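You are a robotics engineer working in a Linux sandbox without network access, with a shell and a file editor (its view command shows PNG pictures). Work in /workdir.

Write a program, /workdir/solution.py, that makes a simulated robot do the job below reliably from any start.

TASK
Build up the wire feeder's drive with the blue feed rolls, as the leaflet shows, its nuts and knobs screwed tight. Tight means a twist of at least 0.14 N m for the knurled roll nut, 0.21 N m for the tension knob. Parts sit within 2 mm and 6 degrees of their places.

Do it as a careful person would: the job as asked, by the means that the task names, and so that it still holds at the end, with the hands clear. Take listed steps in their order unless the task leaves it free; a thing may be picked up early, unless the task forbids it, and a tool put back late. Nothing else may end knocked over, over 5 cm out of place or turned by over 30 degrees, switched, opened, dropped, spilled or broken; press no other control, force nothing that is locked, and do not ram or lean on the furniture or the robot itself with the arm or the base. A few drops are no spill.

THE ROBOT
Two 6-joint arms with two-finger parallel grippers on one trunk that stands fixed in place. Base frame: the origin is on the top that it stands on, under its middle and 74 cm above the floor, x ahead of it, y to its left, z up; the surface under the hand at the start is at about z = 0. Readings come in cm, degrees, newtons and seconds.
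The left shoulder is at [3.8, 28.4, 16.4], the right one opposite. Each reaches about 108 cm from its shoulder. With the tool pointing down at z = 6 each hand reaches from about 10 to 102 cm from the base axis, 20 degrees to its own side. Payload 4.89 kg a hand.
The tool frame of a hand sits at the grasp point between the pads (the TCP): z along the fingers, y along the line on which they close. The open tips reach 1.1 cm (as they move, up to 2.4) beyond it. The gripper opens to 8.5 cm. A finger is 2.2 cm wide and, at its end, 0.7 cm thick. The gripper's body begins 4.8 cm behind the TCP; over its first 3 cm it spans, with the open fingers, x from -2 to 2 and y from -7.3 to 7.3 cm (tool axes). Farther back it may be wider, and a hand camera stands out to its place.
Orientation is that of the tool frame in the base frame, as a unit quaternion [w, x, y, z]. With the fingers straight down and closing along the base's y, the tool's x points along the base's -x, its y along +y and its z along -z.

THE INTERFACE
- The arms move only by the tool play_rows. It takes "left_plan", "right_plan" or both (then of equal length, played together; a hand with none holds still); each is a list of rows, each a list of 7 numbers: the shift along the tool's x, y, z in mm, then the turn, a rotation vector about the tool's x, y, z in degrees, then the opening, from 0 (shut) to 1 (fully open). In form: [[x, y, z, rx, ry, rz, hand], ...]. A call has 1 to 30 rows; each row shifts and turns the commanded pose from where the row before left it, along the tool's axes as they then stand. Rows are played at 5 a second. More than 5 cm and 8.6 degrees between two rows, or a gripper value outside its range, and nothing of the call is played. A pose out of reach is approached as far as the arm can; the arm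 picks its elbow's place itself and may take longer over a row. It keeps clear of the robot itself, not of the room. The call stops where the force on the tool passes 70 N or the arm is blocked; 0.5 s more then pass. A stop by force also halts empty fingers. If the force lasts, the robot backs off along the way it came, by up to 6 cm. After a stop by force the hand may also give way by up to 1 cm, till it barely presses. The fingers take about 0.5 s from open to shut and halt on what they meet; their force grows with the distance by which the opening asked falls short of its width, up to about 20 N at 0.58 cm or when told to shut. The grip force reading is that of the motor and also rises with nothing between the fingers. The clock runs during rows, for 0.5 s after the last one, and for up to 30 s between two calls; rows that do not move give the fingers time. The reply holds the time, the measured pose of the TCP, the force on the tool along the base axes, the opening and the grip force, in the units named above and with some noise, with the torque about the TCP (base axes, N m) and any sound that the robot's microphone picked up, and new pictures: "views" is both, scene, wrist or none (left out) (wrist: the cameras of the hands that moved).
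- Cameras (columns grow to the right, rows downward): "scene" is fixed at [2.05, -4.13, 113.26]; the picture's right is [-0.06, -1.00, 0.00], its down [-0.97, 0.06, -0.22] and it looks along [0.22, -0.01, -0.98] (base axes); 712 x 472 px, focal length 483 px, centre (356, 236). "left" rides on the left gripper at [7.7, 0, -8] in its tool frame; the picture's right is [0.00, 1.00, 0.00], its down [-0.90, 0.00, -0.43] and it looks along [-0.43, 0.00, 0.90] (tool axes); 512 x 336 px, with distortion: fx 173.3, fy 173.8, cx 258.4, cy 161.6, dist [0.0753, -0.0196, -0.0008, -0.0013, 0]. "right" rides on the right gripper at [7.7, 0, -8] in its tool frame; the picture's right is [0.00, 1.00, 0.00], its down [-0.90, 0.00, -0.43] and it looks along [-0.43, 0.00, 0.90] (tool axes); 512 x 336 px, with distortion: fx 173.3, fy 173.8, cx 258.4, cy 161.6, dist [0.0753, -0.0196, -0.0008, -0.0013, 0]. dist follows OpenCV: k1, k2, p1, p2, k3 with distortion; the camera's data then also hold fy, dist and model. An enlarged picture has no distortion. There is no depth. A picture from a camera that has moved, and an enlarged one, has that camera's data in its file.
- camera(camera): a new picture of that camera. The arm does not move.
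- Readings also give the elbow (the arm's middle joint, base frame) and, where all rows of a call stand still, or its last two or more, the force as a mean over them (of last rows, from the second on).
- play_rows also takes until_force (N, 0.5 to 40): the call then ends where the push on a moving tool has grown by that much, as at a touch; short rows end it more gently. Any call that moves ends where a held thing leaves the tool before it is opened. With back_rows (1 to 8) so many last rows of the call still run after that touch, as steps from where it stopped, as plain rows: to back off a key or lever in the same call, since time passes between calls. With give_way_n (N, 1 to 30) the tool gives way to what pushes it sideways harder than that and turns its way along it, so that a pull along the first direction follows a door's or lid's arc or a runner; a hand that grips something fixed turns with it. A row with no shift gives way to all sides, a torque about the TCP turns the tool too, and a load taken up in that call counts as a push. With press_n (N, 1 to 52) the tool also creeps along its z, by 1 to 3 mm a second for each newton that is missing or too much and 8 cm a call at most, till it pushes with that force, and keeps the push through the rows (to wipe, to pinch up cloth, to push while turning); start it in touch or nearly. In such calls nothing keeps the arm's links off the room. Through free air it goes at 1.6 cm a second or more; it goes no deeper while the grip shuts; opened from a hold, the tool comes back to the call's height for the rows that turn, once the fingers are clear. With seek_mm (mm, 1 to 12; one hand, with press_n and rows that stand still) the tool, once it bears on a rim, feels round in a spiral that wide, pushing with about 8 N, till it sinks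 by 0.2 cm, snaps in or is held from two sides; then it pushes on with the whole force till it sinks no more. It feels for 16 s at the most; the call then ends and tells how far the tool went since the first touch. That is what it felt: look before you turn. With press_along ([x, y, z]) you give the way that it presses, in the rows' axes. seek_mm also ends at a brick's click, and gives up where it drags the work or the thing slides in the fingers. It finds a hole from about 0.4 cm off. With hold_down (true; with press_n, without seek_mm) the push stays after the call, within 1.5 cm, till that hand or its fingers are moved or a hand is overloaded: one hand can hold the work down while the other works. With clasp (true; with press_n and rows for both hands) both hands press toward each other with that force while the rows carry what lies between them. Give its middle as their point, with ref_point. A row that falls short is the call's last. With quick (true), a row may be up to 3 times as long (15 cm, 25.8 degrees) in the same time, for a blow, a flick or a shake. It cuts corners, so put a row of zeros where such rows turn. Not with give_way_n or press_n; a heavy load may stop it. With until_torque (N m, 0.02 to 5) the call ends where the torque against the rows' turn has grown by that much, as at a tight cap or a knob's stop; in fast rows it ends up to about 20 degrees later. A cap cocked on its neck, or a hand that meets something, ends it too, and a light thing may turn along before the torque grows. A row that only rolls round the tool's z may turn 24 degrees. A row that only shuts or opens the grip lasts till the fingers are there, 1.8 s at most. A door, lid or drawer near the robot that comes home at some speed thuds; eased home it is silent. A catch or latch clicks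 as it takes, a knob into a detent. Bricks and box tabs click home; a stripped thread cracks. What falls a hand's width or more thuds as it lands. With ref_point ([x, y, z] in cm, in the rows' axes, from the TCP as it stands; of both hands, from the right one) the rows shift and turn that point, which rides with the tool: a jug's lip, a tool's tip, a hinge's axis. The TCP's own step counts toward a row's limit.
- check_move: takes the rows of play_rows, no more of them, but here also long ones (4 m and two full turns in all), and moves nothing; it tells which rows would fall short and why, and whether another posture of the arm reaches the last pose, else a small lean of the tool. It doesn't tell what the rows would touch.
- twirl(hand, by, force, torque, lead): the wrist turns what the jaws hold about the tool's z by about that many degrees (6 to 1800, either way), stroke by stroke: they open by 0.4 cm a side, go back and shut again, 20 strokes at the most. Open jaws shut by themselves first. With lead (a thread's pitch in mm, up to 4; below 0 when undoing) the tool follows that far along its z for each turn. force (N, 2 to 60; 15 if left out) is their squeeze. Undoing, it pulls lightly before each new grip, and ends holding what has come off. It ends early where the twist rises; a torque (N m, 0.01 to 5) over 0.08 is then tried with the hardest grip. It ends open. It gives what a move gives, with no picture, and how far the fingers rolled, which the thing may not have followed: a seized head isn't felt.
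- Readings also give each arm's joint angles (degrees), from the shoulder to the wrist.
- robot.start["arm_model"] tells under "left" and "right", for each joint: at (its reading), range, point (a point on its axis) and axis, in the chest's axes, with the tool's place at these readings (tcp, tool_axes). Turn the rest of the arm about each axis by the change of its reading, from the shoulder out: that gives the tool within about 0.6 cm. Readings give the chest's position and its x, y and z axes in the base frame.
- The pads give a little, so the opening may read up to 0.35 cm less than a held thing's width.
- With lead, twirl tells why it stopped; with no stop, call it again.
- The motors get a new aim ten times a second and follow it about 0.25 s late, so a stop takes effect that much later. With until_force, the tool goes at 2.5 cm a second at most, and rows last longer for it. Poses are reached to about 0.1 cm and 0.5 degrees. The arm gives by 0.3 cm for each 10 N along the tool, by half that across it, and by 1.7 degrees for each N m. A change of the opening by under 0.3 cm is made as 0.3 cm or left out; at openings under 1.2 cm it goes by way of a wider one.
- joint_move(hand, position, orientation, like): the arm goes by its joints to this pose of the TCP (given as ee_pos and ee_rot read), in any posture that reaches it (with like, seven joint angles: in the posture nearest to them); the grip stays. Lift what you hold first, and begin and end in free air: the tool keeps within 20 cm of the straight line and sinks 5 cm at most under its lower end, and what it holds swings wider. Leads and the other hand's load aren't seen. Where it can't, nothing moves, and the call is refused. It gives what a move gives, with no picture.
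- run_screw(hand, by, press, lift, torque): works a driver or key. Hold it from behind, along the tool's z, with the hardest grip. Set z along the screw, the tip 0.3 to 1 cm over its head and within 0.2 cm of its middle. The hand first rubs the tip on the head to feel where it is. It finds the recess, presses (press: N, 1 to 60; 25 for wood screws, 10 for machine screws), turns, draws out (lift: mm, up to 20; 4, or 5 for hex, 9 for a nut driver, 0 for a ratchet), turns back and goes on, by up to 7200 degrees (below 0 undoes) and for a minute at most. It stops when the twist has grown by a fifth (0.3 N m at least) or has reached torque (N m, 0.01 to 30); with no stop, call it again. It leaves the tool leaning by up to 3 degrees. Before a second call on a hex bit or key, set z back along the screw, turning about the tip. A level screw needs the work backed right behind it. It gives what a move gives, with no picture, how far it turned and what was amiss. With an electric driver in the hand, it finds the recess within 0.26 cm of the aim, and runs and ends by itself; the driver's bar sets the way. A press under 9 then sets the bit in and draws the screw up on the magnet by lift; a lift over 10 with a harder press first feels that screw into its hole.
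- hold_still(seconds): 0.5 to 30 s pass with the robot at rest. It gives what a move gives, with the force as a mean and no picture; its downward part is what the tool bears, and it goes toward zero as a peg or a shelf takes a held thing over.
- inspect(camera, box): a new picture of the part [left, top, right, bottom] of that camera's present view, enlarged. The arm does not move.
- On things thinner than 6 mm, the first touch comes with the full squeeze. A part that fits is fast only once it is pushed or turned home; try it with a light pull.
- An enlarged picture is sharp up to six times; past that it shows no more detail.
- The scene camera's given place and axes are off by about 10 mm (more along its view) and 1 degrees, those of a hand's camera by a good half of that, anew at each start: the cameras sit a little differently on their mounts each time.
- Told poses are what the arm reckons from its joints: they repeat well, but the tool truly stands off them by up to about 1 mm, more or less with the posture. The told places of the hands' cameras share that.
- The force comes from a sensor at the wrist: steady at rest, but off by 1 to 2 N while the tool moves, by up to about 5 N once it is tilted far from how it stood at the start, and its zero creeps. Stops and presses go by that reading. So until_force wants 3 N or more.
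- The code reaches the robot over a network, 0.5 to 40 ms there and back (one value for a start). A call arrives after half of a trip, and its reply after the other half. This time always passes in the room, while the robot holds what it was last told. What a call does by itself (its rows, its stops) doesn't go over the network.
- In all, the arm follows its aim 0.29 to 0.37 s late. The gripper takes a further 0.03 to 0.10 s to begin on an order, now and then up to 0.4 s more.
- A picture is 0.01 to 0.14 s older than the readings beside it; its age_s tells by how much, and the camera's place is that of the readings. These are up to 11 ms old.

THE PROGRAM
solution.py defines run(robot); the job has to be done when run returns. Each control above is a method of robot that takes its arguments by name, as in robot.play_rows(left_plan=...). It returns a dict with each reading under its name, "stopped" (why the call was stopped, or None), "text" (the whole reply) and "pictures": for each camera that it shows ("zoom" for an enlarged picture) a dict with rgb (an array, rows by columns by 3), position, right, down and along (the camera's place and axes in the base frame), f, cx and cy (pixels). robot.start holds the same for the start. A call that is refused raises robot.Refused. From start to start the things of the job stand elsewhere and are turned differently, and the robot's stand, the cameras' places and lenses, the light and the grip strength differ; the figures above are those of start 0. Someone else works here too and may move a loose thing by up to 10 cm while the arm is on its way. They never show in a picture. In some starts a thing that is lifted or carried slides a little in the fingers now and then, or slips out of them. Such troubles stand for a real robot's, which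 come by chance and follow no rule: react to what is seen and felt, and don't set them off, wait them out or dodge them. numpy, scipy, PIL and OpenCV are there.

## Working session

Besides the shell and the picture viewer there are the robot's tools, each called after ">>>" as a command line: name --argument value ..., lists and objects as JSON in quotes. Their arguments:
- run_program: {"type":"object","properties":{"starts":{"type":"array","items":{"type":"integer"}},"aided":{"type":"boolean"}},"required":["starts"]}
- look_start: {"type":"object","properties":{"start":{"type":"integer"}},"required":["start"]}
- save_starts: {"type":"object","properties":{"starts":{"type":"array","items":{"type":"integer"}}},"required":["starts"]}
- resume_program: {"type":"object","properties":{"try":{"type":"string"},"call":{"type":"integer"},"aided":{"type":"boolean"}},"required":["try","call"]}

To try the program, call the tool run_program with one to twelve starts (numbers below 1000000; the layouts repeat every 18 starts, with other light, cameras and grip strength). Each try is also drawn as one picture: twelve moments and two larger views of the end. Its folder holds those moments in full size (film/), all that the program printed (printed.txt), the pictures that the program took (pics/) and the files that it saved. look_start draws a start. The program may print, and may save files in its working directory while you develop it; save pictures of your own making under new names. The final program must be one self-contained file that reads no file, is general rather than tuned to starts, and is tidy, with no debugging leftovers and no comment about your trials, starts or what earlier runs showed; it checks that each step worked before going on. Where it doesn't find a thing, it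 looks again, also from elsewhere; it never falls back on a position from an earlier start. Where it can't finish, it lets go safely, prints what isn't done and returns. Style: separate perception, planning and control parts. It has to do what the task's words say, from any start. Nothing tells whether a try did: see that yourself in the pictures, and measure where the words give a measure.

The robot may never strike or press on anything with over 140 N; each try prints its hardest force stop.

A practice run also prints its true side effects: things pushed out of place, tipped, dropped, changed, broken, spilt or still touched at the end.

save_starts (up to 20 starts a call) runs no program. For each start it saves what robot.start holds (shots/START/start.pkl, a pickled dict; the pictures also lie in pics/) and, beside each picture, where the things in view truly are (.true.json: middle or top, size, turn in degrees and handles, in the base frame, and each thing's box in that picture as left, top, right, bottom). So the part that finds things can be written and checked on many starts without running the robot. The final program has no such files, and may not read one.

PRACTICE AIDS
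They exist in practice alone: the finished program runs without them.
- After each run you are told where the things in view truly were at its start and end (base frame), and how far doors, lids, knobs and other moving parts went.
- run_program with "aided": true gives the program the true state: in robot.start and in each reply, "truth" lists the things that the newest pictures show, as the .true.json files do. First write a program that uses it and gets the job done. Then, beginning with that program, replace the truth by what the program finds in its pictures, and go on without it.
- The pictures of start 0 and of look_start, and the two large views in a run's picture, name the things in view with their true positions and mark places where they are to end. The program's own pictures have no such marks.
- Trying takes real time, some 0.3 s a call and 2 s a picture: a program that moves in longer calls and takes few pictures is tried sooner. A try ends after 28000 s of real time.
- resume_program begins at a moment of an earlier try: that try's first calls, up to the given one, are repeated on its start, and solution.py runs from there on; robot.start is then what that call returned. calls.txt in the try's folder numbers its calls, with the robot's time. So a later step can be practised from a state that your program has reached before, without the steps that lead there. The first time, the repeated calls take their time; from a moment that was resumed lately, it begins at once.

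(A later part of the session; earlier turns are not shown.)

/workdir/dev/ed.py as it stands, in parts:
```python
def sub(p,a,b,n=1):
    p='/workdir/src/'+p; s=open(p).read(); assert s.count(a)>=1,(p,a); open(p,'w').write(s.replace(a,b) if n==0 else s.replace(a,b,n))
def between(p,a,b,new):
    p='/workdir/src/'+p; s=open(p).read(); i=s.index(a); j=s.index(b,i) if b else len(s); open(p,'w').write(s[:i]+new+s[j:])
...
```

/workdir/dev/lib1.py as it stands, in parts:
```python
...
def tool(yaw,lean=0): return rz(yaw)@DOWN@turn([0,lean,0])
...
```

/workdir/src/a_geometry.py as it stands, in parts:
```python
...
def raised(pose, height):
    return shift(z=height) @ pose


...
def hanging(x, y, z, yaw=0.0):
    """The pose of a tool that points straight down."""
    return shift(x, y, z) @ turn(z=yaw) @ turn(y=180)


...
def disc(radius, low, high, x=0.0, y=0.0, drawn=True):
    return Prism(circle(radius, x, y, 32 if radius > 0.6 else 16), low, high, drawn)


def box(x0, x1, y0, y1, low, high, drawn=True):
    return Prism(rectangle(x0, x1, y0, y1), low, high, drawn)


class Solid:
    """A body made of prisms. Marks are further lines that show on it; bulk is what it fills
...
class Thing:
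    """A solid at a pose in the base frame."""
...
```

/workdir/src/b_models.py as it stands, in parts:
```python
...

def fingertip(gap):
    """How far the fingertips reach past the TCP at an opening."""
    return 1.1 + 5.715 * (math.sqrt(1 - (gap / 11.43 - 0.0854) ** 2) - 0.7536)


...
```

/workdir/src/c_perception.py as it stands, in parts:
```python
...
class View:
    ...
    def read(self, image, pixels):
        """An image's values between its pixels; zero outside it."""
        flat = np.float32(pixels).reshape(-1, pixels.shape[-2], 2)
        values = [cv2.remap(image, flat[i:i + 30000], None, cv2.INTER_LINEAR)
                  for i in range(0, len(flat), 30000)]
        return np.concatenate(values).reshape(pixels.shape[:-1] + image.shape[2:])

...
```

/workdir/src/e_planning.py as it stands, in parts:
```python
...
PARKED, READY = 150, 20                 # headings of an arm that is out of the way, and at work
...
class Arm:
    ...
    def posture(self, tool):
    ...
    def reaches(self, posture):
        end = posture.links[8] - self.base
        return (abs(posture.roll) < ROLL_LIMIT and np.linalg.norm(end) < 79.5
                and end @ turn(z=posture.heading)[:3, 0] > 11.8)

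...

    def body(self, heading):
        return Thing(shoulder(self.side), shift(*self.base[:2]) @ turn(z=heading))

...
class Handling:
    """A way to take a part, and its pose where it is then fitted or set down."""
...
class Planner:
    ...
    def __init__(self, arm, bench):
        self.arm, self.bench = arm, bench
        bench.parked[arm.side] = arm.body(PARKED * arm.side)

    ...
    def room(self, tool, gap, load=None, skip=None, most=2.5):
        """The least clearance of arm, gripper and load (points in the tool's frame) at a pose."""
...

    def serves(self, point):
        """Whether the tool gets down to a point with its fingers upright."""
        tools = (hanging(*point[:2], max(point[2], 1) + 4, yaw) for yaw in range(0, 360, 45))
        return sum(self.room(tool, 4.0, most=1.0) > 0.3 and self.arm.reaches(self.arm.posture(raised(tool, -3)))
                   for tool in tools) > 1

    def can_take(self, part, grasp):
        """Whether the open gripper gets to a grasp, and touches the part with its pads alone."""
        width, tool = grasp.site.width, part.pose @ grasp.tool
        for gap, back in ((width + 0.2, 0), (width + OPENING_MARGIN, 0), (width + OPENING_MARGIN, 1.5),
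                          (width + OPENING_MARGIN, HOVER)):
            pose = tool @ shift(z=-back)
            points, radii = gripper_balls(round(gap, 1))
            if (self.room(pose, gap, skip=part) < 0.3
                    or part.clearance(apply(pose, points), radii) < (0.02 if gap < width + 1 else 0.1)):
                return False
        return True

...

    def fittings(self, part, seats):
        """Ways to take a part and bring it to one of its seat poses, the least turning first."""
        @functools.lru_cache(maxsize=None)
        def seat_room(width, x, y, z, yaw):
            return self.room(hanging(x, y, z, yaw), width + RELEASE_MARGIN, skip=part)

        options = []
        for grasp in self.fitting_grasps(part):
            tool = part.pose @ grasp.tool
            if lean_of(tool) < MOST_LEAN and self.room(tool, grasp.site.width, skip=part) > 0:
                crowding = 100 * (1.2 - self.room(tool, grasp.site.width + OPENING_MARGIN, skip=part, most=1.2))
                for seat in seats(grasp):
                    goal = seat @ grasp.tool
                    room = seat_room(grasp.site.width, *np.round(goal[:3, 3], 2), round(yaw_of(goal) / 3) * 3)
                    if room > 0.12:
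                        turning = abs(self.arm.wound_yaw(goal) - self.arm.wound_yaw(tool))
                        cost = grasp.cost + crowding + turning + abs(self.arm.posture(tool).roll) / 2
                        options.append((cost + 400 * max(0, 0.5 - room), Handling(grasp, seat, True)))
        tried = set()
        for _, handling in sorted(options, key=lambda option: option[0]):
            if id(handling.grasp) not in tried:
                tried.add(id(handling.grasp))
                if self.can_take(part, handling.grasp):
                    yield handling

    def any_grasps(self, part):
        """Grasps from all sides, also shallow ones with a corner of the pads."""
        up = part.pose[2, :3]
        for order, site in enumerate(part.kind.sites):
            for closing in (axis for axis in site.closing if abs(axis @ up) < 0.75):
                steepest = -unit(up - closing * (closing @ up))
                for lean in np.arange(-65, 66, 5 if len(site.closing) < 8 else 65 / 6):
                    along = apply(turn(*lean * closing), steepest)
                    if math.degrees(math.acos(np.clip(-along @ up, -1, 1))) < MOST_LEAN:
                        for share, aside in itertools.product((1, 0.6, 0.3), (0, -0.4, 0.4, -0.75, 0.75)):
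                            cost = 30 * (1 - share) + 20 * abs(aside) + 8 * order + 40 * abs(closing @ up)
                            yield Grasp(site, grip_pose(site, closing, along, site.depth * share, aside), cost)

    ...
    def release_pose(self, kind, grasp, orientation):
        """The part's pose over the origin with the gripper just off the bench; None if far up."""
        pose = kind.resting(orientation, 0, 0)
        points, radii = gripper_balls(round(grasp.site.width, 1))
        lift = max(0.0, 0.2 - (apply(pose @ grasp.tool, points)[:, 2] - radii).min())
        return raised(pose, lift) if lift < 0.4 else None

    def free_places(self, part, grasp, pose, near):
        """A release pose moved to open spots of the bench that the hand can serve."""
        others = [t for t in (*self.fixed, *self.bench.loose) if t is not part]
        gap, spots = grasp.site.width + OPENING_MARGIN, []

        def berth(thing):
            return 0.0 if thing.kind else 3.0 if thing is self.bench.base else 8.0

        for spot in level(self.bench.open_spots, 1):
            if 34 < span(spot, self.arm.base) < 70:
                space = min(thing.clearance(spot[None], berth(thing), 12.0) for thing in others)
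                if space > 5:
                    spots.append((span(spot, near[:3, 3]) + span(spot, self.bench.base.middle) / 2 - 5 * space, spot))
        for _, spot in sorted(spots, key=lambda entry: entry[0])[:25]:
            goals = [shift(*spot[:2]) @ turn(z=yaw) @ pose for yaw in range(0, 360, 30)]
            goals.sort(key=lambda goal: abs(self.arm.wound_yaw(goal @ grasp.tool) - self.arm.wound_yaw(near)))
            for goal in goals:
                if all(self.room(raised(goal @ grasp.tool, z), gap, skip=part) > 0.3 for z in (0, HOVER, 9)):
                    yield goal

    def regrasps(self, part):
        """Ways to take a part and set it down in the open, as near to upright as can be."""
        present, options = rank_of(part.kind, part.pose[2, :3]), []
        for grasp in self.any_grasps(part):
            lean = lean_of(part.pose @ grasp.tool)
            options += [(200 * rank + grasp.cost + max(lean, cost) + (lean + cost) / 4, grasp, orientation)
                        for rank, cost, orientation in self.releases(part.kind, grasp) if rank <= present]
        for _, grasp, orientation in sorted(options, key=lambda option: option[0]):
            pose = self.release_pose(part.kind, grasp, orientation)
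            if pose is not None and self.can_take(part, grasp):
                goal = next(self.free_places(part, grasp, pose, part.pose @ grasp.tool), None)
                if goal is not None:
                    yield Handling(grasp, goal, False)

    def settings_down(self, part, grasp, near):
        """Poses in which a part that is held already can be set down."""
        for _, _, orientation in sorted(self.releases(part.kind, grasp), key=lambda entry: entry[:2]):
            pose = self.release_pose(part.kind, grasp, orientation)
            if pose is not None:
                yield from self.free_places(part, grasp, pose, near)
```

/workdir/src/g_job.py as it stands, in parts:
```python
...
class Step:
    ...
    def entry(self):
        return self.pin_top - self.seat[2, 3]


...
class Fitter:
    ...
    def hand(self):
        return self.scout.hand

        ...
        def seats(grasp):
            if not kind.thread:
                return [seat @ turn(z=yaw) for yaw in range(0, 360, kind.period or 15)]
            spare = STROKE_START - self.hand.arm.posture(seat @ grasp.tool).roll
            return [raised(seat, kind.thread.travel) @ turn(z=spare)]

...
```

```bash
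cd /workdir && cat src/g_job.py; cat dev/hooks.py dev/cat.py dev/build.py dev/sum.sh dev/ed.py
```

```text
# ======================================================================================
# The job
# ======================================================================================

ATTEMPTS = 12
WIDE = [85, 0, 427, 224]


@dataclass
class Step:
    kind: Kind
    seat: np.ndarray                    # in the base's frame
    pin_top: float

    @property
    def entry(self):
        return self.pin_top - self.seat[2, 3]


def meshing_yaw(pinion_yaw, post):
    """The turn at which a gear on a post meets the pinion's teeth with its gaps."""
    towards = math.degrees(math.atan2(post[1] - SHAFT[1], post[0] - SHAFT[0]))
    return towards + 180 - wrap(pinion_yaw - towards, 20) * 18 / 24 + 7.5


def leaflet_steps():
    def at(place, z, yaw=0.0):
        return shift(*place, z) @ turn(z=yaw)

    return ([Step(PINION, at(SHAFT, DECK), 7.6)]
            + [Step(GEAR, at(post, DECK), 8.45) for post in POSTS]
            + [Step(GUIDE, at(np.mean(DOWELS, 0), DECK, 90), 6.11)]
            + [Step(BLUE_ROLL, at(post, 6.2), 8.45) for post in POSTS]
            + [Step(NUT, at(post, 7.7), 8.45) for post in POSTS]
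            + [Step(ARM, at(np.mean(pins, 0), DECK, -90), 8.82) for pins in zip(PIVOTS, STUDS)]
            + [Step(KNOB, at(stud, 8.0), 8.82) for stud in STUDS])


class Scout:
    """Moves the cameras about to keep the picture of the bench up to date."""

    def __init__(self, robot):
        self.bench, link = Bench(), Link(robot)
        self.hands = [Hand(link, side, self.bench) for side in ("right", "left")]
        self.hand, self.shaft = self.hands[1], None
        self.leads = []                 # where something has turned up, and the kind it seems to be
        self.before = {}                # each hand's pictures of the base since the last step

    def use(self, hand):
        """Brings one hand to work, with the other out of its way."""
        if hand is not self.hand:
            self.hand.swing(PARKED)
            self.hand = hand
            if hand.arm.heading(hand.aim) * hand.arm.side > 90:
                hand.swing(READY)
            if hand.base_pose is not None:
                self.bench.rebase(hand.base_pose)

    def get_bearings(self):
        """Finds the base and the leaflet, calibrates both cameras, and finds the parts."""
        for hand in self.hands:
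            hand.rise(max(0.1, 36 - hand.aim[2, 3]))
        self.use(self.hands[0])
        for nudge in (0, 4, -4):
            views = list(self.overlook([(28, 2, 0), (44, 20, 0), (44, -2, 0), (44, -24, 0)], nudge))
            self.bench.base, self.bench.leaflet = find_base(views), find_leaflet(views)
            if self.bench.base and self.bench.leaflet:
                self.bench.wall = find_wall(views, self.bench.leaflet)
                if self.measure_base():
                    break
        else:
            raise Failure("the feeder's base and the leaflet were not both made out")
        views += self.survey()
        self.use(self.hands[1])
        if not any(self.measure_base(turned) for turned in (0, 15, -15)):
            raise Failure("the second camera did not make out the feeder's base")
        views += self.survey()
        self.bench.leaflet = find_leaflet(views) or self.bench.leaflet
        self.bench.wall = find_wall(views, self.bench.leaflet)
        self.bench.open_spots = find_open_spots(views)

    def overlook(self, places, nudge):
        """Wide pictures from high places; their y and yaw count towards the hand's own side."""
        hand, side = self.hand, self.hand.arm.side
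        for x, y, yaw in places:
            with contextlib.suppress(NoWay):
                hand.travel(hanging(x + nudge, side * (y + nudge), 34, side * yaw), FULL_GAP)
                view = hand.snap(WIDE)
                if hand.camera.tint is None:
                    hand.camera.tint = bench_tint([view])
                yield view

    def survey(self, nudge=0):
        """Scans the bench from above, and gives the wide pictures."""
        views = []
        for view in self.overlook([(28, -2, 0), (27, -30, 0), (22, -18, -170), (46, 2, 0), (46, 33, 0)], nudge):
            self.scan(view)
            views.append(view)
        return views

    def measure_base(self, turned=0):
        """Calibrates the present hand's camera on the base, and tells whether that worked."""
        hand, rough, views, guesses, shaft_views = self.hand, self.bench.base.pose, [], [], []
        hand.camera.mount, centre = np.eye(4), apply(rough, [1.5, 0, 8])
        heading = hand.arm.heading(hanging(*centre)) + turned
        for roll, behind, z in ((-135, 0, 16), (-90, 6, 14), (-30, 0, 16), (30, 6, 14), (90, 0, 16), (135, 6, 14)):
            hand.travel(hanging(*centre[:2], z, heading + roll) @ shift(-behind), FULL_GAP)
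            views.append(hand.view(centre, 8))
            guesses.append(match_pins(views[-1], half_turns(rough)))
            if behind and self.shaft is None:
                shaft_views.append(hand.view(apply(guesses[-1], [*SHAFT, 7.4]), 1))
        hand.base_pose = calibrate(views, guesses)
        if hand.base_pose is not None:
            self.bench.rebase(hand.base_pose)
            if self.shaft is None:
                self.shaft = shaft_yaw(shaft_views, hand.base_pose)
        return hand.base_pose is not None

    def scan(self, wide, focus=None):
        """Updates the loose things from a picture. New things, and those near a focus, are
        recognised in close pictures, which are given by thing."""
        bench, fixed, sights = self.bench, self.hand.planner.fixed, {}
        hidden = wide.cover([*fixed, *wide.blockers], 2)
        for thing in list(bench.loose):
            shown = wide.cover([thing])
            if (wide.shows(wide.project(thing.middle), 12) and hidden[shown].mean() < 0.4
                    and wide.colours["bench"][shown & ~hidden].mean() > 0.85):
                bench.loose.remove(thing)
        for blob in find_blobs(wide, fixed):
            known = next((thing for thing in bench.loose
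                          if wide.cover([thing], 0.4 * wide.scale(blob.point))[wide.index(blob.point)]), None)
            if known and (known in sights or focus is None or span(blob.point, focus) > 11
                          or blob.colour != known.kind.colour and known.kind.colour not in ("pale", "dark")):
                continue
            view = self.hand.view(blob.point, 4.6 if blob.colour == "yellow" else 3.8)
            score, thing = recognise(view, blob, fixed)
            if score > LIKELY:
                bench.loose = [other for other in bench.loose if span(other.middle, thing.middle) > 2.4]
                bench.loose.append(thing)
                sights[thing] = view
            if not known and all(span(point, blob.point) > 1.5 for point, _ in self.leads):
                self.leads.append((thing.middle, thing.kind) if score > SURE else (blob.point, None))
        return sights

    def scan_around(self, point, radius, height, eyes=()):
        self.hand.look_at(point, height, eyes)
        return self.scan(self.hand.view(point, radius), point)

    def searches(self, point):
        """Looks ever farther afield, and yields after each look."""
        eyes = []
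        for radius, height in ((12, 16), (22, 26), (22, 26), (22, 22)):
            with contextlib.suppress(NoWay):
                self.scan_around(np.r_[point[:2], 1.0], radius, height, eyes[1:])
                eyes.append(apply(self.hand.pose, CAMERA_PLACE))
                yield
        for nudge in (0, 4):
            for hand in sorted(self.hands, key=lambda hand: hand is not self.hand):
                self.use(hand)
                self.survey(nudge)
                yield

    def effort(self, hand, point, shunned):
        distance = span(point, hand.arm.base)
        return (30 * (not hand.planner.serves(point)) + 8 * (distance > 80) + 200 * (distance > 100)
                + distance / 10 + 6 * (hand is not self.hand) + 45 * shunned.count(hand))

    def use_for(self, point, shunned):
        self.use(min(self.hands, key=lambda hand: self.effort(hand, point, shunned)))

    def find(self, kind, seat, shunned):
        """Finds the handiest part of a kind; gives it and close pictures of it."""
        def cost(thing):
            return min(self.effort(hand, thing.middle, shunned) for hand in self.hands) + span(thing.middle, seat) / 3

        self.leads = []
        expected = min((thing for thing in self.bench.loose if thing.kind is kind), key=cost, default=None)
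        if expected is None:
            return self.search(kind, seat, shunned)
        self.use_for(expected.middle, shunned)
        self.note_base()
        for thing, view in self.scan_around(expected.middle, 11, 13).items():
            if thing.kind is kind and span(thing.middle, expected.middle) < 3:
                return thing, [view]
        if expected in self.bench.loose:
            self.bench.loose.remove(expected)
            self.leads.append((expected.middle, None))
        return self.search(kind, expected.middle, shunned)

    def find_fallen(self, kind, point, shunned):
        """Finds a part that has fallen, or been let go, near a point."""
        self.leads = []
        self.bench.loose = [thing for thing in self.bench.loose
                            if thing.kind is not kind or span(thing.middle, point) > 1]
        if point[2] > DECK - 0.5 and self.bench.over_deck(point, 14) and self.hand in self.before:
            views = self.watch_base()
            pixels = [find_change(*pair) for pair in zip(views, self.before[self.hand])]
            pairs = [(view, pixel) for view, pixel in zip(views, pixels) if pixel is not None]
            if len(pairs) > 1 and self.bench.over_deck(triangulate(*zip(*pairs)), 2.0):
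                self.leads.append((triangulate(*zip(*pairs)), kind))
        return self.search(kind, point, shunned)

    def search(self, kind, point, shunned):
        """Follows up what turns up around a point until a part is found, however it lies."""
        tried = []
        for look, _ in enumerate(itertools.chain([None], self.searches(point))):
            self.leads.sort(key=lambda lead: span(lead[0], point) + 20 * (lead[1] is not kind))
            for place, seeming in list(self.leads):
                if (seeming is kind or look and (seeming is None or look > 3)) and all(
                        span(place, other) > 1.5 for other in tried):
                    tried.append(place)
                    found = self.examine(kind, place, shunned)
                    if found:
                        return found
        raise Failure(f"no {kind.name} was found")

    def examine(self, kind, point, shunned):
        """Looks at a place from three sides for a part; gives it and the pictures, or None."""
        self.use_for(point, shunned)
        floor = DECK if self.bench.over_deck(point, 0.5) and point[2] > 3.5 else 0.0
        views = []
        for _ in range(3):
            with contextlib.suppress(NoWay):
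                self.hand.look_at(point, 13 + floor, [view.eye for view in views])
                views.append(self.hand.view(point, kind.solid.size + 1.8))
        if views:
            score, pose = resolve(views, kind, point, floor, [self.bench.base, *self.bench.fitted])
            if score > LIKELY:
                part = Thing(kind.solid, pose, kind)
                self.bench.loose = [thing for thing in self.bench.loose
                                    if part.clearance(thing.middle[None]) > 0.4] + [part]
                return part, views
        return None

    def watch_base(self, detail=None):
        """Pictures of the whole deck from three set places, and close ones of a detail if given."""
        base, views, close = self.bench.base.pose, [], []
        places = [(5, 6), (5, -6), (13, 0)]
        for x, y in places:
            self.hand.travel(base @ hanging(x, y, 19), FULL_GAP)
            views.append(self.hand.view(apply(base, [1.5, 0, DECK]), 10.5))
            if detail is not None:
                close.append(self.hand.view(detail, 4))
        return views if detail is None else (views, close)

    def note_base(self):
        if self.hand not in self.before:
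            self.before[self.hand] = self.watch_base()


class Fitter:
    """Carries out the leaflet's steps."""

    def __init__(self, robot):
        self.scout = Scout(robot)
        self.bench, self.steps = self.scout.bench, leaflet_steps()

    @property
    def hand(self):
        return self.scout.hand

    def work(self):
        self.scout.get_bearings()
        while self.steps:
            self.carry_out(self.steps[0])
            self.steps.pop(0)

    def seat_of(self, step):
        """The pose in which a step's part is to end."""
        base, yaw = self.bench.base.pose, 0.0
        if step.kind is PINION:
            yaw = self.scout.shaft - 30
        elif step.kind is GEAR:
            yaw = meshing_yaw(yaw_of(inverse(base) @ self.bench.fitted[0].pose), step.seat[:2, 3])
        return base @ step.seat @ turn(z=yaw)

    def carry_out(self, step):
        """Fits one part, finding it and turning it over again as often as that takes."""
        kind, last_seen, shunned = step.kind, None, []
        for _ in range(ATTEMPTS):
            try:
                if last_seen is None:
                    part, sights = self.scout.find(kind, self.seat_of(step)[:3, 3], shunned)
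                else:
                    part, sights = self.scout.find_fallen(kind, last_seen, shunned)
                    last_seen = part.middle
                handling = self.take(part, sights, step)
                last_seen, shunned = apply(handling.goal, kind.solid.middle), []
                if not handling.fits:
                    self.hand.set_down(handling.goal)
                elif self.fit(step, handling.goal) and self.confirm(step):
                    return
            except Mishap as mishap:
                print(f"{kind.name}: {mishap}")
                shunned += [self.hand] * isinstance(mishap, NoWay)
                last_seen = self.recover(mishap, last_seen)
                if (isinstance(mishap, Dropped) and not kind.thread
                        and span(last_seen, self.seat_of(step)[:3, 3]) < 4 and self.confirm(step)):
                    return
            if self.hand.load:
                last_seen = self.set_aside()
        raise Failure(f"the {kind.name} could not be fitted")

    def take(self, part, sights, step):
        """Takes a part in the best way that the arm can, and gives that way."""
        planner, kind, seat = self.hand.planner, step.kind, self.seat_of(step)

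        def seats(grasp):
            if not kind.thread:
                return [seat @ turn(z=yaw) for yaw in range(0, 360, kind.period or 15)]
            spare = STROKE_START - self.hand.arm.posture(seat @ grasp.tool).roll
            return [raised(seat, kind.thread.travel) @ turn(z=spare)]

        for handlings in (planner.fittings(part, seats), planner.regrasps(part)):
            for handling in itertools.islice(handlings, 10):
                with contextlib.suppress(NoWay):
                    self.hand.take(part, handling.grasp, sights)
                    return handling
        raise NoWay("no way to take it")

    def fit(self, step, goal):
        """Brings the held part to its seat and lets go; tells whether it got there."""
        hand, thread = self.hand, step.kind.thread
        tool = goal @ inverse(hand.load.pose)
        above = raised(tool, step.pin_top - goal[2, 3])
        hand.travel(raised(above, 1.0))
        if hand.slide() > 0.1:
            raise Mishap("it has slid in the fingers")
        for attempt in range(3):
            hand.move(raised(above, 0.6))
            hand.move(raised(above, 0.25))
            if hand.start_thread(tool, attempt > 0) if thread else hand.push_home(tool):
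                break
            hand.rise(above[2, 3] + 1.0 - hand.aim[2, 3])
            hand.travel(raised(above, 1.0))
            if not thread:
                return False
        else:
            return False
        if not thread:
            hand.let_go(RELEASE_MARGIN)
        elif hand.screw_tight(step.kind, self.seat_of(step)) < thread.needed:
            raise Failure(f"the {step.kind.name} is not tight")
        return True

    def confirm(self, step):
        """Looks whether a step's part sits on its seat, and counts it as fitted if so."""
        kind, seat, bench = step.kind, self.seat_of(step), self.bench
        views, close = self.scout.watch_base(apply(seat, kind.solid.middle))
        poses = [seat @ spin for spin in spins(kind)] if kind.round else [seat]
        shifts = grid(around(0.1, 0.1), around(0.1, 0.1), around(1.0, 0.1))
        score, pose = best_fit(close, kind.solid, poses, shifts, UPRIGHT, [bench.base, *bench.fitted], 0.04)
        if score * kind.weight < LIKELY or np.linalg.norm(pose[:3, 3] - seat[:3, 3]) > 0.2:
            return False
        bench.fitted.append(Thing(kind.solid, placed(pose, seat[:3, 3]), kind))
        self.scout.before = {self.hand: views}
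        return True

    def recover(self, mishap, last_seen):
        """Frees the hand after a mishap; gives the place where the part may now lie any way."""
        hand = self.hand
        if isinstance(mishap, Dropped):
            last_seen, hand.load = hand.pose[:3, 3], None
            hand.grip(min(FULL_GAP, hand.gap + 0.8))
        if not isinstance(mishap, NoWay):
            hand.rise(4)
        return last_seen

    def set_aside(self):
        """Sets the held part down in the open, and gives the place."""
        hand, load = self.hand, self.hand.load
        part = Thing(load.kind.solid, hand.pose @ load.pose, load.kind)
        try:
            for goal in itertools.islice(hand.planner.settings_down(part, load.grasp, hand.aim), 12):
                with contextlib.suppress(NoWay):
                    hand.set_down(goal)
                    return goal[:3, 3]
        except Dropped as mishap:
            return self.recover(mishap, None)
        raise Failure(f"there is no place to set the {load.kind.name} down")

    def withdraw(self):
        """Leaves the hands empty and clear."""
        if self.hand:
            with contextlib.suppress(Mishap, Failure):
                if self.hand.load:
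                    self.set_aside()
            with contextlib.suppress(Mishap):
                self.hand.swing(READY)


def run(robot):
    fitter = Fitter(robot)
    try:
        fitter.work()
    except (Failure, Mishap, robot.Refused) as reason:
        print(f"Stopped: {reason}. Not fitted: {', '.join(step.kind.name for step in fitter.steps)}.")
    else:
        print("The drive is built up.")
    fitter.withdraw()
import time, pickle, traceback
np.set_printoptions(precision=2, suppress=True, linewidth=220)
LOGF=open('log.txt','w'); STATE=dict(n=0,truth={},t0=time.process_time(),link=None); DUMP=[]
def log(*a):
    t=STATE['link'].readings['time_s'] if STATE['link'] else 0
    print('[c%d t%.0f cpu%.0f]'%(STATE['n'],t,time.process_time()-STATE['t0']),*a,file=LOGF,flush=True)
class Proxy:
    def __init__(s,r): s._r=r; s.start=r.start; s.Refused=r.Refused
    def __getattr__(s,k):
        f=getattr(s._r,k)
        def g(**kw):
            out=f(**kw); STATE['n']+=1
            if out.get('pictures') and 'truth' in out: STATE['truth']=out['truth']
            if k=='check_move' and 'fall short' in out['text']: log('  check:',out['text'][:170])
            if k=='play_rows':
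                x=' | '.join(x for x in out['text'].split('\n') if not x.startswith(('left_','right_','chest','time_s','left joints','right joints','stopped in','truth')))
                st=out['stopped'] or ''
                if STATE.get('v'): h=[k for k in kw if k.endswith('_plan')][0][:-4]; log('     ',[k for k in kw if not k.endswith('_plan')],out[h+'ee_pos'],out[h+'contact_force'],out[h+'moment'],out[h+'finger_gap'])
                if x or st and 'as much as was asked' not in st and 'torque grew' not in st: log('  >>',st[:130],x[:200])
            return out
        return g
def nearest(kind,p):
    T=[t for t in STATE['truth'] if kind is None or t['name']==kind.name]
    return min(T,key=lambda t:np.linalg.norm(np.array(t['centre'])-p),default=None)
def err(kind,pose):
    m=apply(pose,kind.solid.middle); t=nearest(kind,m)
    s='%s at %s tilt %.0f yaw %.1f'%(kind.name,m,tilt_of(pose),yaw_of(pose))
    if t: s+=' | true d%s tilt %s yaw %s'%(m-t['centre'],t['tilt'],t['yaw'])
    return s
def pack(v): return dict(rgb=v.rgb,told=v.told,focal=v.focal,centre=v.centre,mount=v.camera.mount,tint=v.camera.tint,block=[v.blockers[0].pose],gap=2*abs(v.blockers[0].solid.prisms[1].outline[:,1]).min(),n=STATE['n'])
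def after(owner,name,fn):
    g=globals(); f=getattr(owner,name) if owner else g[name]
    def w(*a,**k):
        r=f(*a,**k); fn(r,*a,**k); return r
    setattr(owner,name,w) if owner else g.__setitem__(name,w)
def before(owner,name,fn):
    f=getattr(owner,name)
    def w(*a,**k):
        fn(*a,**k); return f(*a,**k)
    setattr(owner,name,w)
def _rec(r,view,blob,bl):
    t=nearest(None,blob.point); d=t and span(t['centre'],blob.point)
    good=t and r[1] and t['name']==r[1].kind.name and d<2.5
    log('  rec' if good and r[0]>SURE else '  recLOW' if good else '  REC!' if r[0]>LIKELY else '  rec-',blob.colour,blob.point[:2],'%.2f'%r[0],r[1] and r[1].kind.name,(r[1].middle-t['centre'])[:2] if good else (t and (t['name'],round(d,1),t['tilt'])),'px/cm %.0f'%view.scale(blob.point))
    DUMP.append(('rec',pack(view),blob.colour,blob.point,t))
after(None,'recognise',_rec)
after(None,'calibrate',lambda r,v,ro:(log('cal',r is not None and (r[:2,3],round(yaw_of(r),2)),untwist(v[0].camera.mount)),DUMP.append(('cal',[pack(x) for x in v],ro[0]))))
after(None,'shaft_yaw',lambda r,v,b:(log('shaft',round(r,1)),DUMP.append(('shaft',[pack(x) for x in v],b))))
after(None,'find_wall',lambda r,v,l:log('wall',r.pose[0,3]))
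after(None,'displacement',lambda r,v,b,p:DUMP.append(('slide',pack(v),pack(b),p.pose,r)))
after(None,'find_leaflet',lambda r,v:log('leaflet',r and r.pose[:2,3]))
after(None,'resolve',lambda r,v,k,p,fl,bl:(log('resolve %.2f'%r[0],p,err(k,r[1])),DUMP.append(('resolve',[pack(x) for x in v],k.name,p,fl,[(b.kind and b.kind.name,b.pose) for b in bl],nearest(k,p),r))))
after(None,'find_change',lambda r,v,b:(log('  change',r),DUMP.append(('change',pack(v),pack(b)))))
before(Fitter,'carry_out',lambda s,st:log('=== STEP',st.kind.name))
before(Scout,'use',lambda s,h:h is not s.hand and log('use',h.side))
before(Hand,'take',lambda s,p,g,v:log('take',err(p.kind,p.pose),'lean %.0f'%lean_of(p.pose@g.tool),'site',p.kind.sites.index(g.site),'cost %.0f'%g.cost))
after(Hand,'take',lambda r,s,p,g,v:log('  held gap',s.gap,'F',s.reading('gripper_force'),'hold-nominal',untwist(s.load.pose@g.tool)))
after(Hand,'slide',lambda r,s:log('  slide %.3f'%r,err(s.load.kind,s.pose@s.load.pose)))
before(Hand,'push_home',lambda s,t:STATE.update(v=1)); after(Hand,'push_home',lambda r,s,t:STATE.update(v=0))
after(Hand,'push_home',lambda r,s,t:log('  home',r,s.pose[:3,3]-t[:3,3],'F',s.reading('contact_force')))
after(Hand,'start_thread',lambda r,s,t,k:log('  thread',r,s.pose[:3,3]-t[:3,3],'F',s.reading('contact_force')))
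after(Hand,'stroke',lambda r,s,t:r and log('  stroke stop roll %.0f'%s.roll(),'z %.2f'%s.pose[2,3]))
after(Hand,'tighten',lambda r,s,t,z:log('  tighten %.2f zero %.2f'%(r,z),'roll %.0f'%s.roll()))
before(Hand,'set_down',lambda s,g:log('set_down',g[:3,3],'tilt %.0f'%tilt_of(g),'lean %.0f'%lean_of(g@s.load.grasp.tool)))
before(Fitter,'recover',lambda s,m,l:log('MISHAP',type(m).__name__,m,s.hand.pose[:3,3],'gap',s.hand.gap))
_bf=best_fit
def best_fit(views,solid,poses,shifts,moves,*a,**k):
    r=_bf(views,solid,poses,shifts,moves,*a,**k)
    if moves is UPRIGHT:
        kind=[x for x in KINDS if x.solid is solid][0]
        log('  confirm %.2f'%(r[0]*kind.weight),r[1][:3,3]-poses[0][:3,3],err(kind,r[1])); DUMP.append(('confirm',[pack(x) for x in views],kind.name,r[1],[(b.kind and b.kind.name,b.pose) for b in a[0]]))
    return r
_init=Link.__init__
def _i(s,r): _init(s,r); STATE['link']=s
Link.__init__=_i
def _map(r,s):
    log('MAP',[(t.kind.name.split()[0][:4]+t.kind.name.split()[-1][:4] ,*np.round(t.middle[:2]).astype(int).tolist()) for t in s.bench.loose])
after(Scout,'get_bearings',_map)
before(Fitter,'work',lambda s:STATE.update(fitter=s))
def final(robot):
    T=robot.camera(camera='scene').get('truth')
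    if not T: return
    f=STATE['fitter']; base=f.bench.base.pose; out=[]; bad=0
    for st in leaflet_steps():
        seat=base@st.seat; m=apply(seat,st.kind.solid.middle); c=[t for t in T if t['name']==st.kind.name]
        t=min(c,key=lambda t:np.linalg.norm(t['centre']-m),default=None)
        if not t: out.append(st.kind.name[-6:]+' unseen'); continue
        d=t['centre']-m; dz=t['foot_top_z'][0]-seat[2,3]
        y=wrap(t['yaw']-yaw_of(seat)-30*(st.kind is PINION),st.kind.period or 1e-3) if st.kind is not KNOB else 0
        ok=np.hypot(*d[:2])<.3 and abs(dz)<.15 and t['tilt']<3 and abs(y)<(8 if st.kind is GEAR else 4.5); bad+=not ok
        out.append('%s%s'%(st.kind.name[-6:],(' %.0f'%y if st.kind in (PINION,GEAR) else '') if ok else ' BAD d%s dz%.1f t%s y%.0f'%(d[:2],dz,t['tilt'],y)))
    log('FINAL bad',bad,'|',', '.join(out))
_run=run
def run(robot):
    try: _run(Proxy(robot))
    except Exception: log(traceback.format_exc()); print(traceback.format_exc()[-900:])
    try: final(robot)
    except Exception: log(traceback.format_exc())
    log('END'); pickle.dump(DUMP,open('dump.pkl','wb'))
import glob,json,pickle,time,sys
sys.path.insert(0,'/workdir/dev')
exec('\n'.join(open(f).read() for f in sorted(glob.glob('/workdir/src/[a-z]_*.py'))))
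from mont import montage
from PIL import Image
np.set_printoptions(precision=2, suppress=True, linewidth=200)
def load(f):
    d=json.load(open(f[:-4]+'.json')); d['rgb']=np.array(Image.open(f).convert('RGB')); return d
def overlay(v,items,k=1,blockers=()):
    im=cv2.resize(v.rgb,None,fx=k,fy=k,interpolation=cv2.INTER_CUBIC)
    for s,T in items:
        P,N=v.edges(s,T,blockers)
        for u in v.project(apply(T,P)): 
            x,y=np.round((u+.5)*k-.5).astype(int); im[y:y+1+(k>1),x:x+1+(k>1)]=(255,0,255)
    return im
def toolof(v):
    C=np.eye(4); C[:3,:3]=CAMERA_AXES.T; C[:3,3]=CAMERA_PLACE
    return v.told@inverse(C)
def survey(s):
    V=[]
    for half in (0,1):
        cam=Camera(); W=[View(load(f),cam) for f in sorted(glob.glob(f'/workdir/runs/008_start{s}/pics/*zoom.png'))[5*half:5*half+5]]
        cam.tint=bench_tint(W); V+=W
    for v in V: v.blockers=[Thing(fingers(FULL_GAP),toolof(v))]
    return V
from truth import truth
def unpack(d):
    cam=Camera(); cam.mount=d['mount']; cam.tint=d['tint']; v=View.__new__(View)
    v.rgb,v.camera,v.focal,v.centre,v.told=d['rgb'],cam,d['focal'],d['centre'],d['told']; v.size=np.array(v.rgb.shape[1::-1])
    v.blockers=[Thing(fingers(round(d['gap'],1)),p) for p in d['block']]; v.n=d['n']; return v
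def dump(run): return pickle.load(open(glob.glob(f'/workdir/runs/{run}*')[0]+'/dump.pkl','rb'))
KN={k.name:k for k in KINDS}
def things(bl): return [Thing(KN[n].solid,p,KN[n]) if n else Thing(BASE,p) for n,p in bl]
import glob,sys
s=''.join(open(f).read() for f in sorted(glob.glob('/workdir/src/[a-z]_*.py')))
for x in sys.argv[1:]: s+='\n\n'+open('/workdir/dev/'+x+'.py').read()
compile(s,'solution.py','exec'); open('/workdir/solution.py','w').write(s); print(s.count('\n'),'lines')
#!/bin/bash
# summary of a run number
for d in /workdir/runs/$1_*; do echo "## $(basename $d) $(tail -1 $d/log.txt)"; grep -E "MISHAP|FINAL|False|Traceback|Error|>> .*(70|block|force)" $d/log.txt | cut -c1-${2:-170} | awk '!s[substr($0,index($0,"]"))]++' | head -${3:-14}; done
def sub(p,a,b,n=1):
    p='/workdir/src/'+p; s=open(p).read(); assert s.count(a)>=1,(p,a); open(p,'w').write(s.replace(a,b) if n==0 else s.replace(a,b,n))
def between(p,a,b,new):
    p='/workdir/src/'+p; s=open(p).read(); i=s.index(a); j=s.index(b,i) if b else len(s); open(p,'w').write(s[:i]+new+s[j:])
A,B,C,D,E,F,G='a_geometry.py b_models.py c_perception.py d_finding.py e_planning.py f_control.py g_job.py'.split()
```

View /workdir/out/a.png

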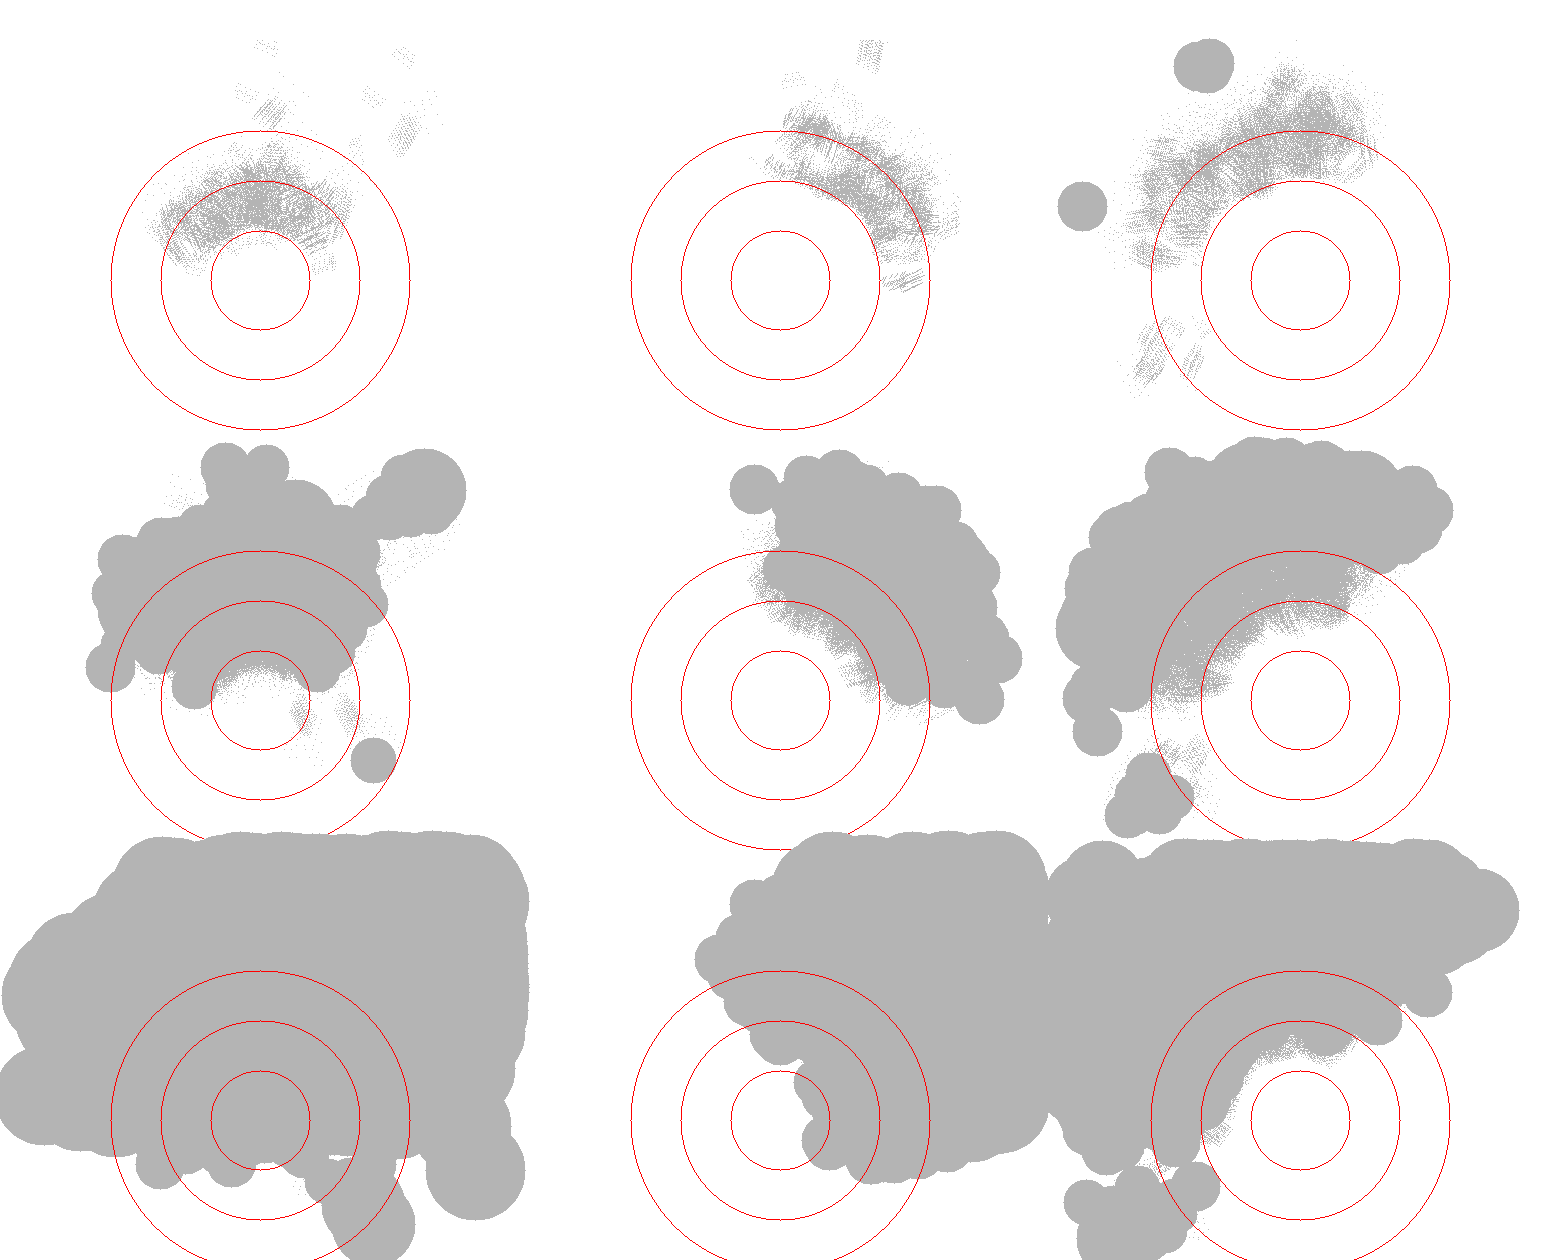

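```bash
cd /workdir && cat dev/probe.py dev/t9.py dev/t10.py; ls runs | tail -15; ls runs/025_start8 runs/025_start8/film
```

```text
import pickle,re
def run(robot):
    sc=Scout(robot); rng=np.random.default_rng(0); out=[]
    for h in sc.hands: h.rise(max(.1,36-h.aim[2,3]))
    sc.use(sc.hands[0]); h=sc.hand
    h.travel(hanging(35,-5,25,40),4.0)
    n=0
    while len(out)<900 and n<6000:
        n+=1; what=['mast','other','own'][n%3]
        c={'mast':(0,0),'other':(6,42),'own':(6,-42)}[what]
        a={'mast':rng.uniform(-110,60),'other':rng.uniform(-100,0),'own':rng.uniform(-20,120)}[what]
        d=turn(z=a)[:3,0]; z=rng.choice([2.5,2.5,6,10,16,24])
        lean=rng.choice([0,0,15,30,45]) if what!='own' else rng.uniform(25,55)
        la=a+rng.uniform(-50,50)
        R=turn(*(lean*turn(z=la+90)[:3,0]))@hanging(0,0,0,rng.uniform(0,360))
        poses=[placed(R,np.r_[c,z]+d*r) for r in np.arange(29,5,-1.0)]
        if h.planner.room(poses[0],4.0)<1: continue
        ok=[h.arm.reaches(h.arm.posture(p)) for p in poses]+[False]; poses=poses[:ok.index(False)]
        if len(poses)<5: continue
        tr=h.planner.track(h.aim,poses[0],(h.aim[:2,3]+poses[0][:2,3])/2,False,4.5)
        pre=[raised(tr[i],25) for i in (len(tr)//4,len(tr)//2,3*len(tr)//4,-1)]
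        path=pre+poses; rows=[untwist(inverse(p)@q) for p,q in zip([h.aim,*path],path)]
        try: t=robot.check_move(**h.plan(rows))['text']
        except robot.Refused as e: continue
        m=re.search(r'\(row (\d+): ([^;]*); short by ([\d.]+) cm',t)
        if m and int(m[1])<=5: continue
        k=int(m[1])-5 if m else len(poses)-1
        out.append((what,poses[k],m and m[2],m and float(m[3]),d))
    pickle.dump(out,open('probe.pkl','wb')); print(len(out),n)
from cat import *
P=pickle.load(open('../runs/026_start8/probe.pkl','rb'))
b=Bench(); arms=[Arm(np.array([6,s*42,16.39])) for s in (-1,1)]; pl=[Planner(a,b) for a in arms]; arm=arms[0]
import collections
print(collections.Counter((p[0],p[2]) for p in P))
rows=[]
for what,pose,why,short,d in P:
    if why and 'meet' not in why: continue
    if why: pose=shift(*(d*short))@pose
    po=arm.posture(pose); pts,rad=gripper_balls(4.0); W=apply(pose,pts)
    T={'mast':b.mast,'other':b.parked[1],'own':arm.body(po.heading)}[what]
    c=[T.clearance(W[:-10],0,15),T.clearance(W[-10:-7],rad[-10:-7],15),T.clearance(W[-7:-3],rad[-7:-3],15),T.clearance(W[-3:-1],rad[-3:-1],15),T.clearance(W[-1:],rad[-1:],15)]
    c+=[T.clearance(po.links[s],6.3,15) if what!='own' else 15 for s in (slice(0,9),slice(9,13),slice(13,16))]
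    rows.append((what,why,short,pose,np.array(c)))
N='fingers palm flange camera back fore offs wrist'.split()
for what in ('mast','other','own'):
  for why in set(r[1] for r in rows if r[0]==what):
    R=[r for r in rows if r[0]==what and r[1]==why]; C=np.array([r[4] for r in R])
    print(what,why,len(R),'min clearance pct',np.percentile(C.min(1),[0,10,50,90,100]))
    for i,n in enumerate(N):
        s=C[C.argmin(1)==i,i]
        print('    ',n,len(s),np.percentile(s,[0,25,50,75,100]) if len(s) else '', 'overall low',np.percentile(C[:,i],[1,5]))
pickle.dump(rows,open('/tmp/rows.pkl','wb'))
from cat import *
rows=pickle.load(open('/tmp/rows.pkl','rb')); arm=Arm(np.array([6,-42,16.39]))
im=np.full((3*420,3*520,3),255,np.uint8)
for col,(what,c) in enumerate((('mast',(0,0)),('other',(6,42)),('own',(6,-42)))):
  for band,(z0,z1) in enumerate(((-5,6),(6,14),(14,60))):
    for r in rows:
        if r[0]!=what: continue
        pose=r[3]; pts,rad=gripper_balls(4.0); W=apply(pose,pts); po=arm.posture(pose)
        if what!='own': W=np.vstack([W,po.links]); rad=np.r_[rad,np.full(16,5.0)]
        m=(W[:,2]>=z0)&(W[:,2]<z1)
        for w,q in zip(W[m],rad[m]):
            u=(int(col*520+260-(w[1]-c[1])*10),int(band*420+280-(w[0]-c[0])*10))
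            if abs(w[1]-c[1])<22 and -12<w[0]-c[0]<24: cv2.circle(im,u,int(q*10),(180,180,180),-1)
    o=(col*520+260,band*420+280)
    for k in (5,10,15): cv2.circle(im,o,k*10,(0,0,255),1)
cv2.imwrite('../out/a.png',im)
for r in rows:
    if r[1] and r[4].min()>4.2: print(r[0],r[1][-10:],r[2],r[3][:3,3],'lean %.0f'%lean_of(r[3]),r[3][:3,2],r[4].min().round(1))
023_start0
023_start1
023_start2
023_start3
024_start1
024_start2
024_start3
024_start4
025_start4
025_start5
025_start6
025_start7
025_start8
025_start9
026_start8
runs/025_start8:
calls.txt
dump.pkl
film
film.png
log.txt
pics
printed.txt
solution.py

runs/025_start8/film:
00_0s.png
01_23s.png
02_34s.png
03_56s.png
04_68s.png
05_88s.png
06_100s.png
07_122s.png
08_142s.png
09_175s.png
10_201s.png
11_215s.png
```

```bash
cd /workdir
cat > /tmp/e.py <<'EOF'
exec(open('dev/ed.py').read())
between(B,'@functools.lru_cache(maxsize=None)\ndef shoulder','def fingertip','''@functools.lru_cache(maxsize=None)
def shoulder(side, parked=False):
    """An arm's column and shoulder, with x along its heading; if parked, also its upper arm."""
    prisms = [disc(9.3, 0, 5), disc(7.6, 0, 23), box(-6.6, 6.6, *sorted((0, -21 * side)), 10, 23)]
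    upper = [box(-12, 7, *sorted((-7 * side, -21 * side)), 16, 66),
             box(-16, 6, *sorted((7 * side, -21 * side)), 50, 66)]
    return Solid(prisms + upper * parked, pitch=5)


''')
sub(E,'''    def body(self, heading):
        return Thing(shoulder(self.side), shift''','''    def body(self, heading, parked=False):
        return Thing(shoulder(self.side, parked), shift''')
sub(E,'arm.body(PARKED * arm.side)','arm.body(PARKED * arm.side, parked=True)')
between(E,'    def serves(self','    def can_take','''    def ease(self, point):
        """The share of the yaws with which the upright tool gets down to a point."""
        tools = (hanging(*point[:2], max(point[2], 1) + 4, yaw) for yaw in range(0, 360, 45))
        return np.mean([self.room(tool, 4.0, most=1.0) > 0.3
                        and self.arm.reaches(self.arm.posture(raised(tool, -3))) for tool in tools])

''')
sub(G,'30 * (not hand.planner.serves(point))','30 * (hand.planner.ease(point) < 0.2)')
sub(E,'''        for _, spot in sorted(spots, key=lambda entry: entry[0])[:25]:
''','''        spots = (spot for _, spot in sorted(spots, key=lambda entry: entry[0]) if self.ease(spot) > 0.7)
        for spot in itertools.islice(spots, 25):
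''')
sub(E,'''    def fittings(self, part, seats):
        """Ways to take a part and bring it to one of its seat poses, the least turning first."""''','''    def varied(self, part, options):
        """Of costs, grasps and what goes with them, those that can be taken, the cheapest first;
        a grasp that is much like one given before is left out."""
        given = []
        for _, grasp, *rest in sorted(options, key=lambda option: option[0]):
            if (all(np.sum(grasp.tool[:3, :3] * other.tool[:3, :3]) < 2.94 for other in given)
                    and self.can_take(part, grasp)):
                given.append(grasp)
                yield grasp, *rest

    def fittings(self, part, seats):
        """Ways to take a part and bring it to one of its seat poses, the least turning first."""''')
between(E,'''                        options.append((cost + 400 * max''','    def any_grasps','''                        choices.append((cost + 400 * max(0, 0.5 - room), grasp, seat))
                options += sorted(choices, key=lambda choice: choice[0])[:1]
        for grasp, seat in self.varied(part, options):
            yield Handling(grasp, seat, True)

''')
sub(E,'''                for seat in seats(grasp):
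''','''                choices = []
                for seat in seats(grasp):
''')
between(E,'''        for _, grasp, orientation in sorted(options''','    def settings_down','''        for grasp, orientation in self.varied(part, options):
            pose = self.release_pose(part.kind, grasp, orientation)
            goal = next(self.free_places(part, grasp, pose, part.pose @ grasp.tool), None)
            if goal is not None:
                yield Handling(grasp, goal, False)

''')
EOF
python3 /tmp/e.py; grep -n "def release_pose" -A8 src/e_planning.py; grep -n "take " runs/025_start8/log.txt | cut -c1-200 | head -30
```

```text
326:    def release_pose(self, kind, grasp, orientation):
327-        """The part's pose over the origin with the gripper just off the bench; None if far up."""
328-        pose = kind.resting(orientation, 0, 0)
329-        points, radii = gripper_balls(round(grasp.site.width, 1))
330-        lift = max(0.0, 0.2 - (apply(pose @ grasp.tool, points)[:, 2] - radii).min())
331-        return raised(pose, lift) if lift < 0.4 else None
332-
333-    def free_places(self, part, grasp, pose, near):
334-        """A release pose moved to open spots of the bench that the hand can serve."""
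54:[c150 t152 cpu19] take drive pinion at [ 7.62 29.52  1.19] tilt 0 yaw 38.0 | true d[-0.18  0.02 -0.01] tilt 0 yaw -142.0 lean 0 site 0 cost 0
57:[c152 t152 cpu19] take drive pinion at [ 7.62 29.52  1.19] tilt 0 yaw 38.0 | true d[-0.18  0.02 -0.01] tilt 0 yaw -142.0 lean 0 site 0 cost 0
60:[c154 t152 cpu20] take drive pinion at [ 7.62 29.52  1.19] tilt 0 yaw 38.0 | true d[-0.18  0.02 -0.01] tilt 0 yaw -142.0 lean 0 site 0 cost 80
63:[c156 t152 cpu21] take drive pinion at [ 7.62 29.52  1.19] tilt 0 yaw 38.0 | true d[-0.18  0.02 -0.01] tilt 0 yaw -142.0 lean 0 site 0 cost 80
66:[c158 t152 cpu24] take drive pinion at [ 7.62 29.52  1.19] tilt 0 yaw 38.0 | true d[-0.18  0.02 -0.01] tilt 0 yaw -142.0 lean 0 site 0 cost 0
69:[c160 t152 cpu25] take drive pinion at [ 7.62 29.52  1.19] tilt 0 yaw 38.0 | true d[-0.18  0.02 -0.01] tilt 0 yaw -142.0 lean 0 site 0 cost 0
72:[c162 t152 cpu25] take drive pinion at [ 7.62 29.52  1.19] tilt 0 yaw 38.0 | true d[-0.18  0.02 -0.01] tilt 0 yaw -142.0 lean 5 site 0 cost 0
75:[c164 t152 cpu26] take drive pinion at [ 7.62 29.52  1.19] tilt 0 yaw 38.0 | true d[-0.18  0.02 -0.01] tilt 0 yaw -142.0 lean 5 site 0 cost 0
78:[c166 t152 cpu27] take drive pinion at [ 7.62 29.52  1.19] tilt 0 yaw 38.0 | true d[-0.18  0.02 -0.01] tilt 0 yaw -142.0 lean 5 site 0 cost 0
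81:[c168 t152 cpu27] take drive pinion at [ 7.62 29.52  1.19] tilt 0 yaw 38.0 | true d[-0.18  0.02 -0.01] tilt 0 yaw -142.0 lean 5 site 0 cost 0
84:[c170 t152 cpu28] take drive pinion at [ 7.62 29.52  1.19] tilt 0 yaw 38.0 | true d[-0.18  0.02 -0.01] tilt 0 yaw -142.0 lean 5 site 0 cost 0
87:[c172 t152 cpu29] take drive pinion at [ 7.62 29.52  1.19] tilt 0 yaw 38.0 | true d[-0.18  0.02 -0.01] tilt 0 yaw -142.0 lean 5 site 0 cost 0
90:[c174 t152 cpu29] take drive pinion at [ 7.62 29.52  1.19] tilt 0 yaw 38.0 | true d[-0.18  0.02 -0.01] tilt 0 yaw -142.0 lean 0 site 0 cost 8
93:[c176 t152 cpu30] take drive pinion at [ 7.62 29.52  1.19] tilt 0 yaw 38.0 | true d[-0.18  0.02 -0.01] tilt 0 yaw -142.0 lean 0 site 0 cost 8
96:[c178 t152 cpu30] MISHAP NoWay no way to take it [13.58 26.1  13.02] gap 8.53
100:[c197 t192 cpu34] take drive pinion at [ 7.65 29.39  1.19] tilt 0 yaw 40.1 | true d[-0.15 -0.11 -0.01] tilt 0 yaw -142.0 lean 30 site 0 cost 21
```

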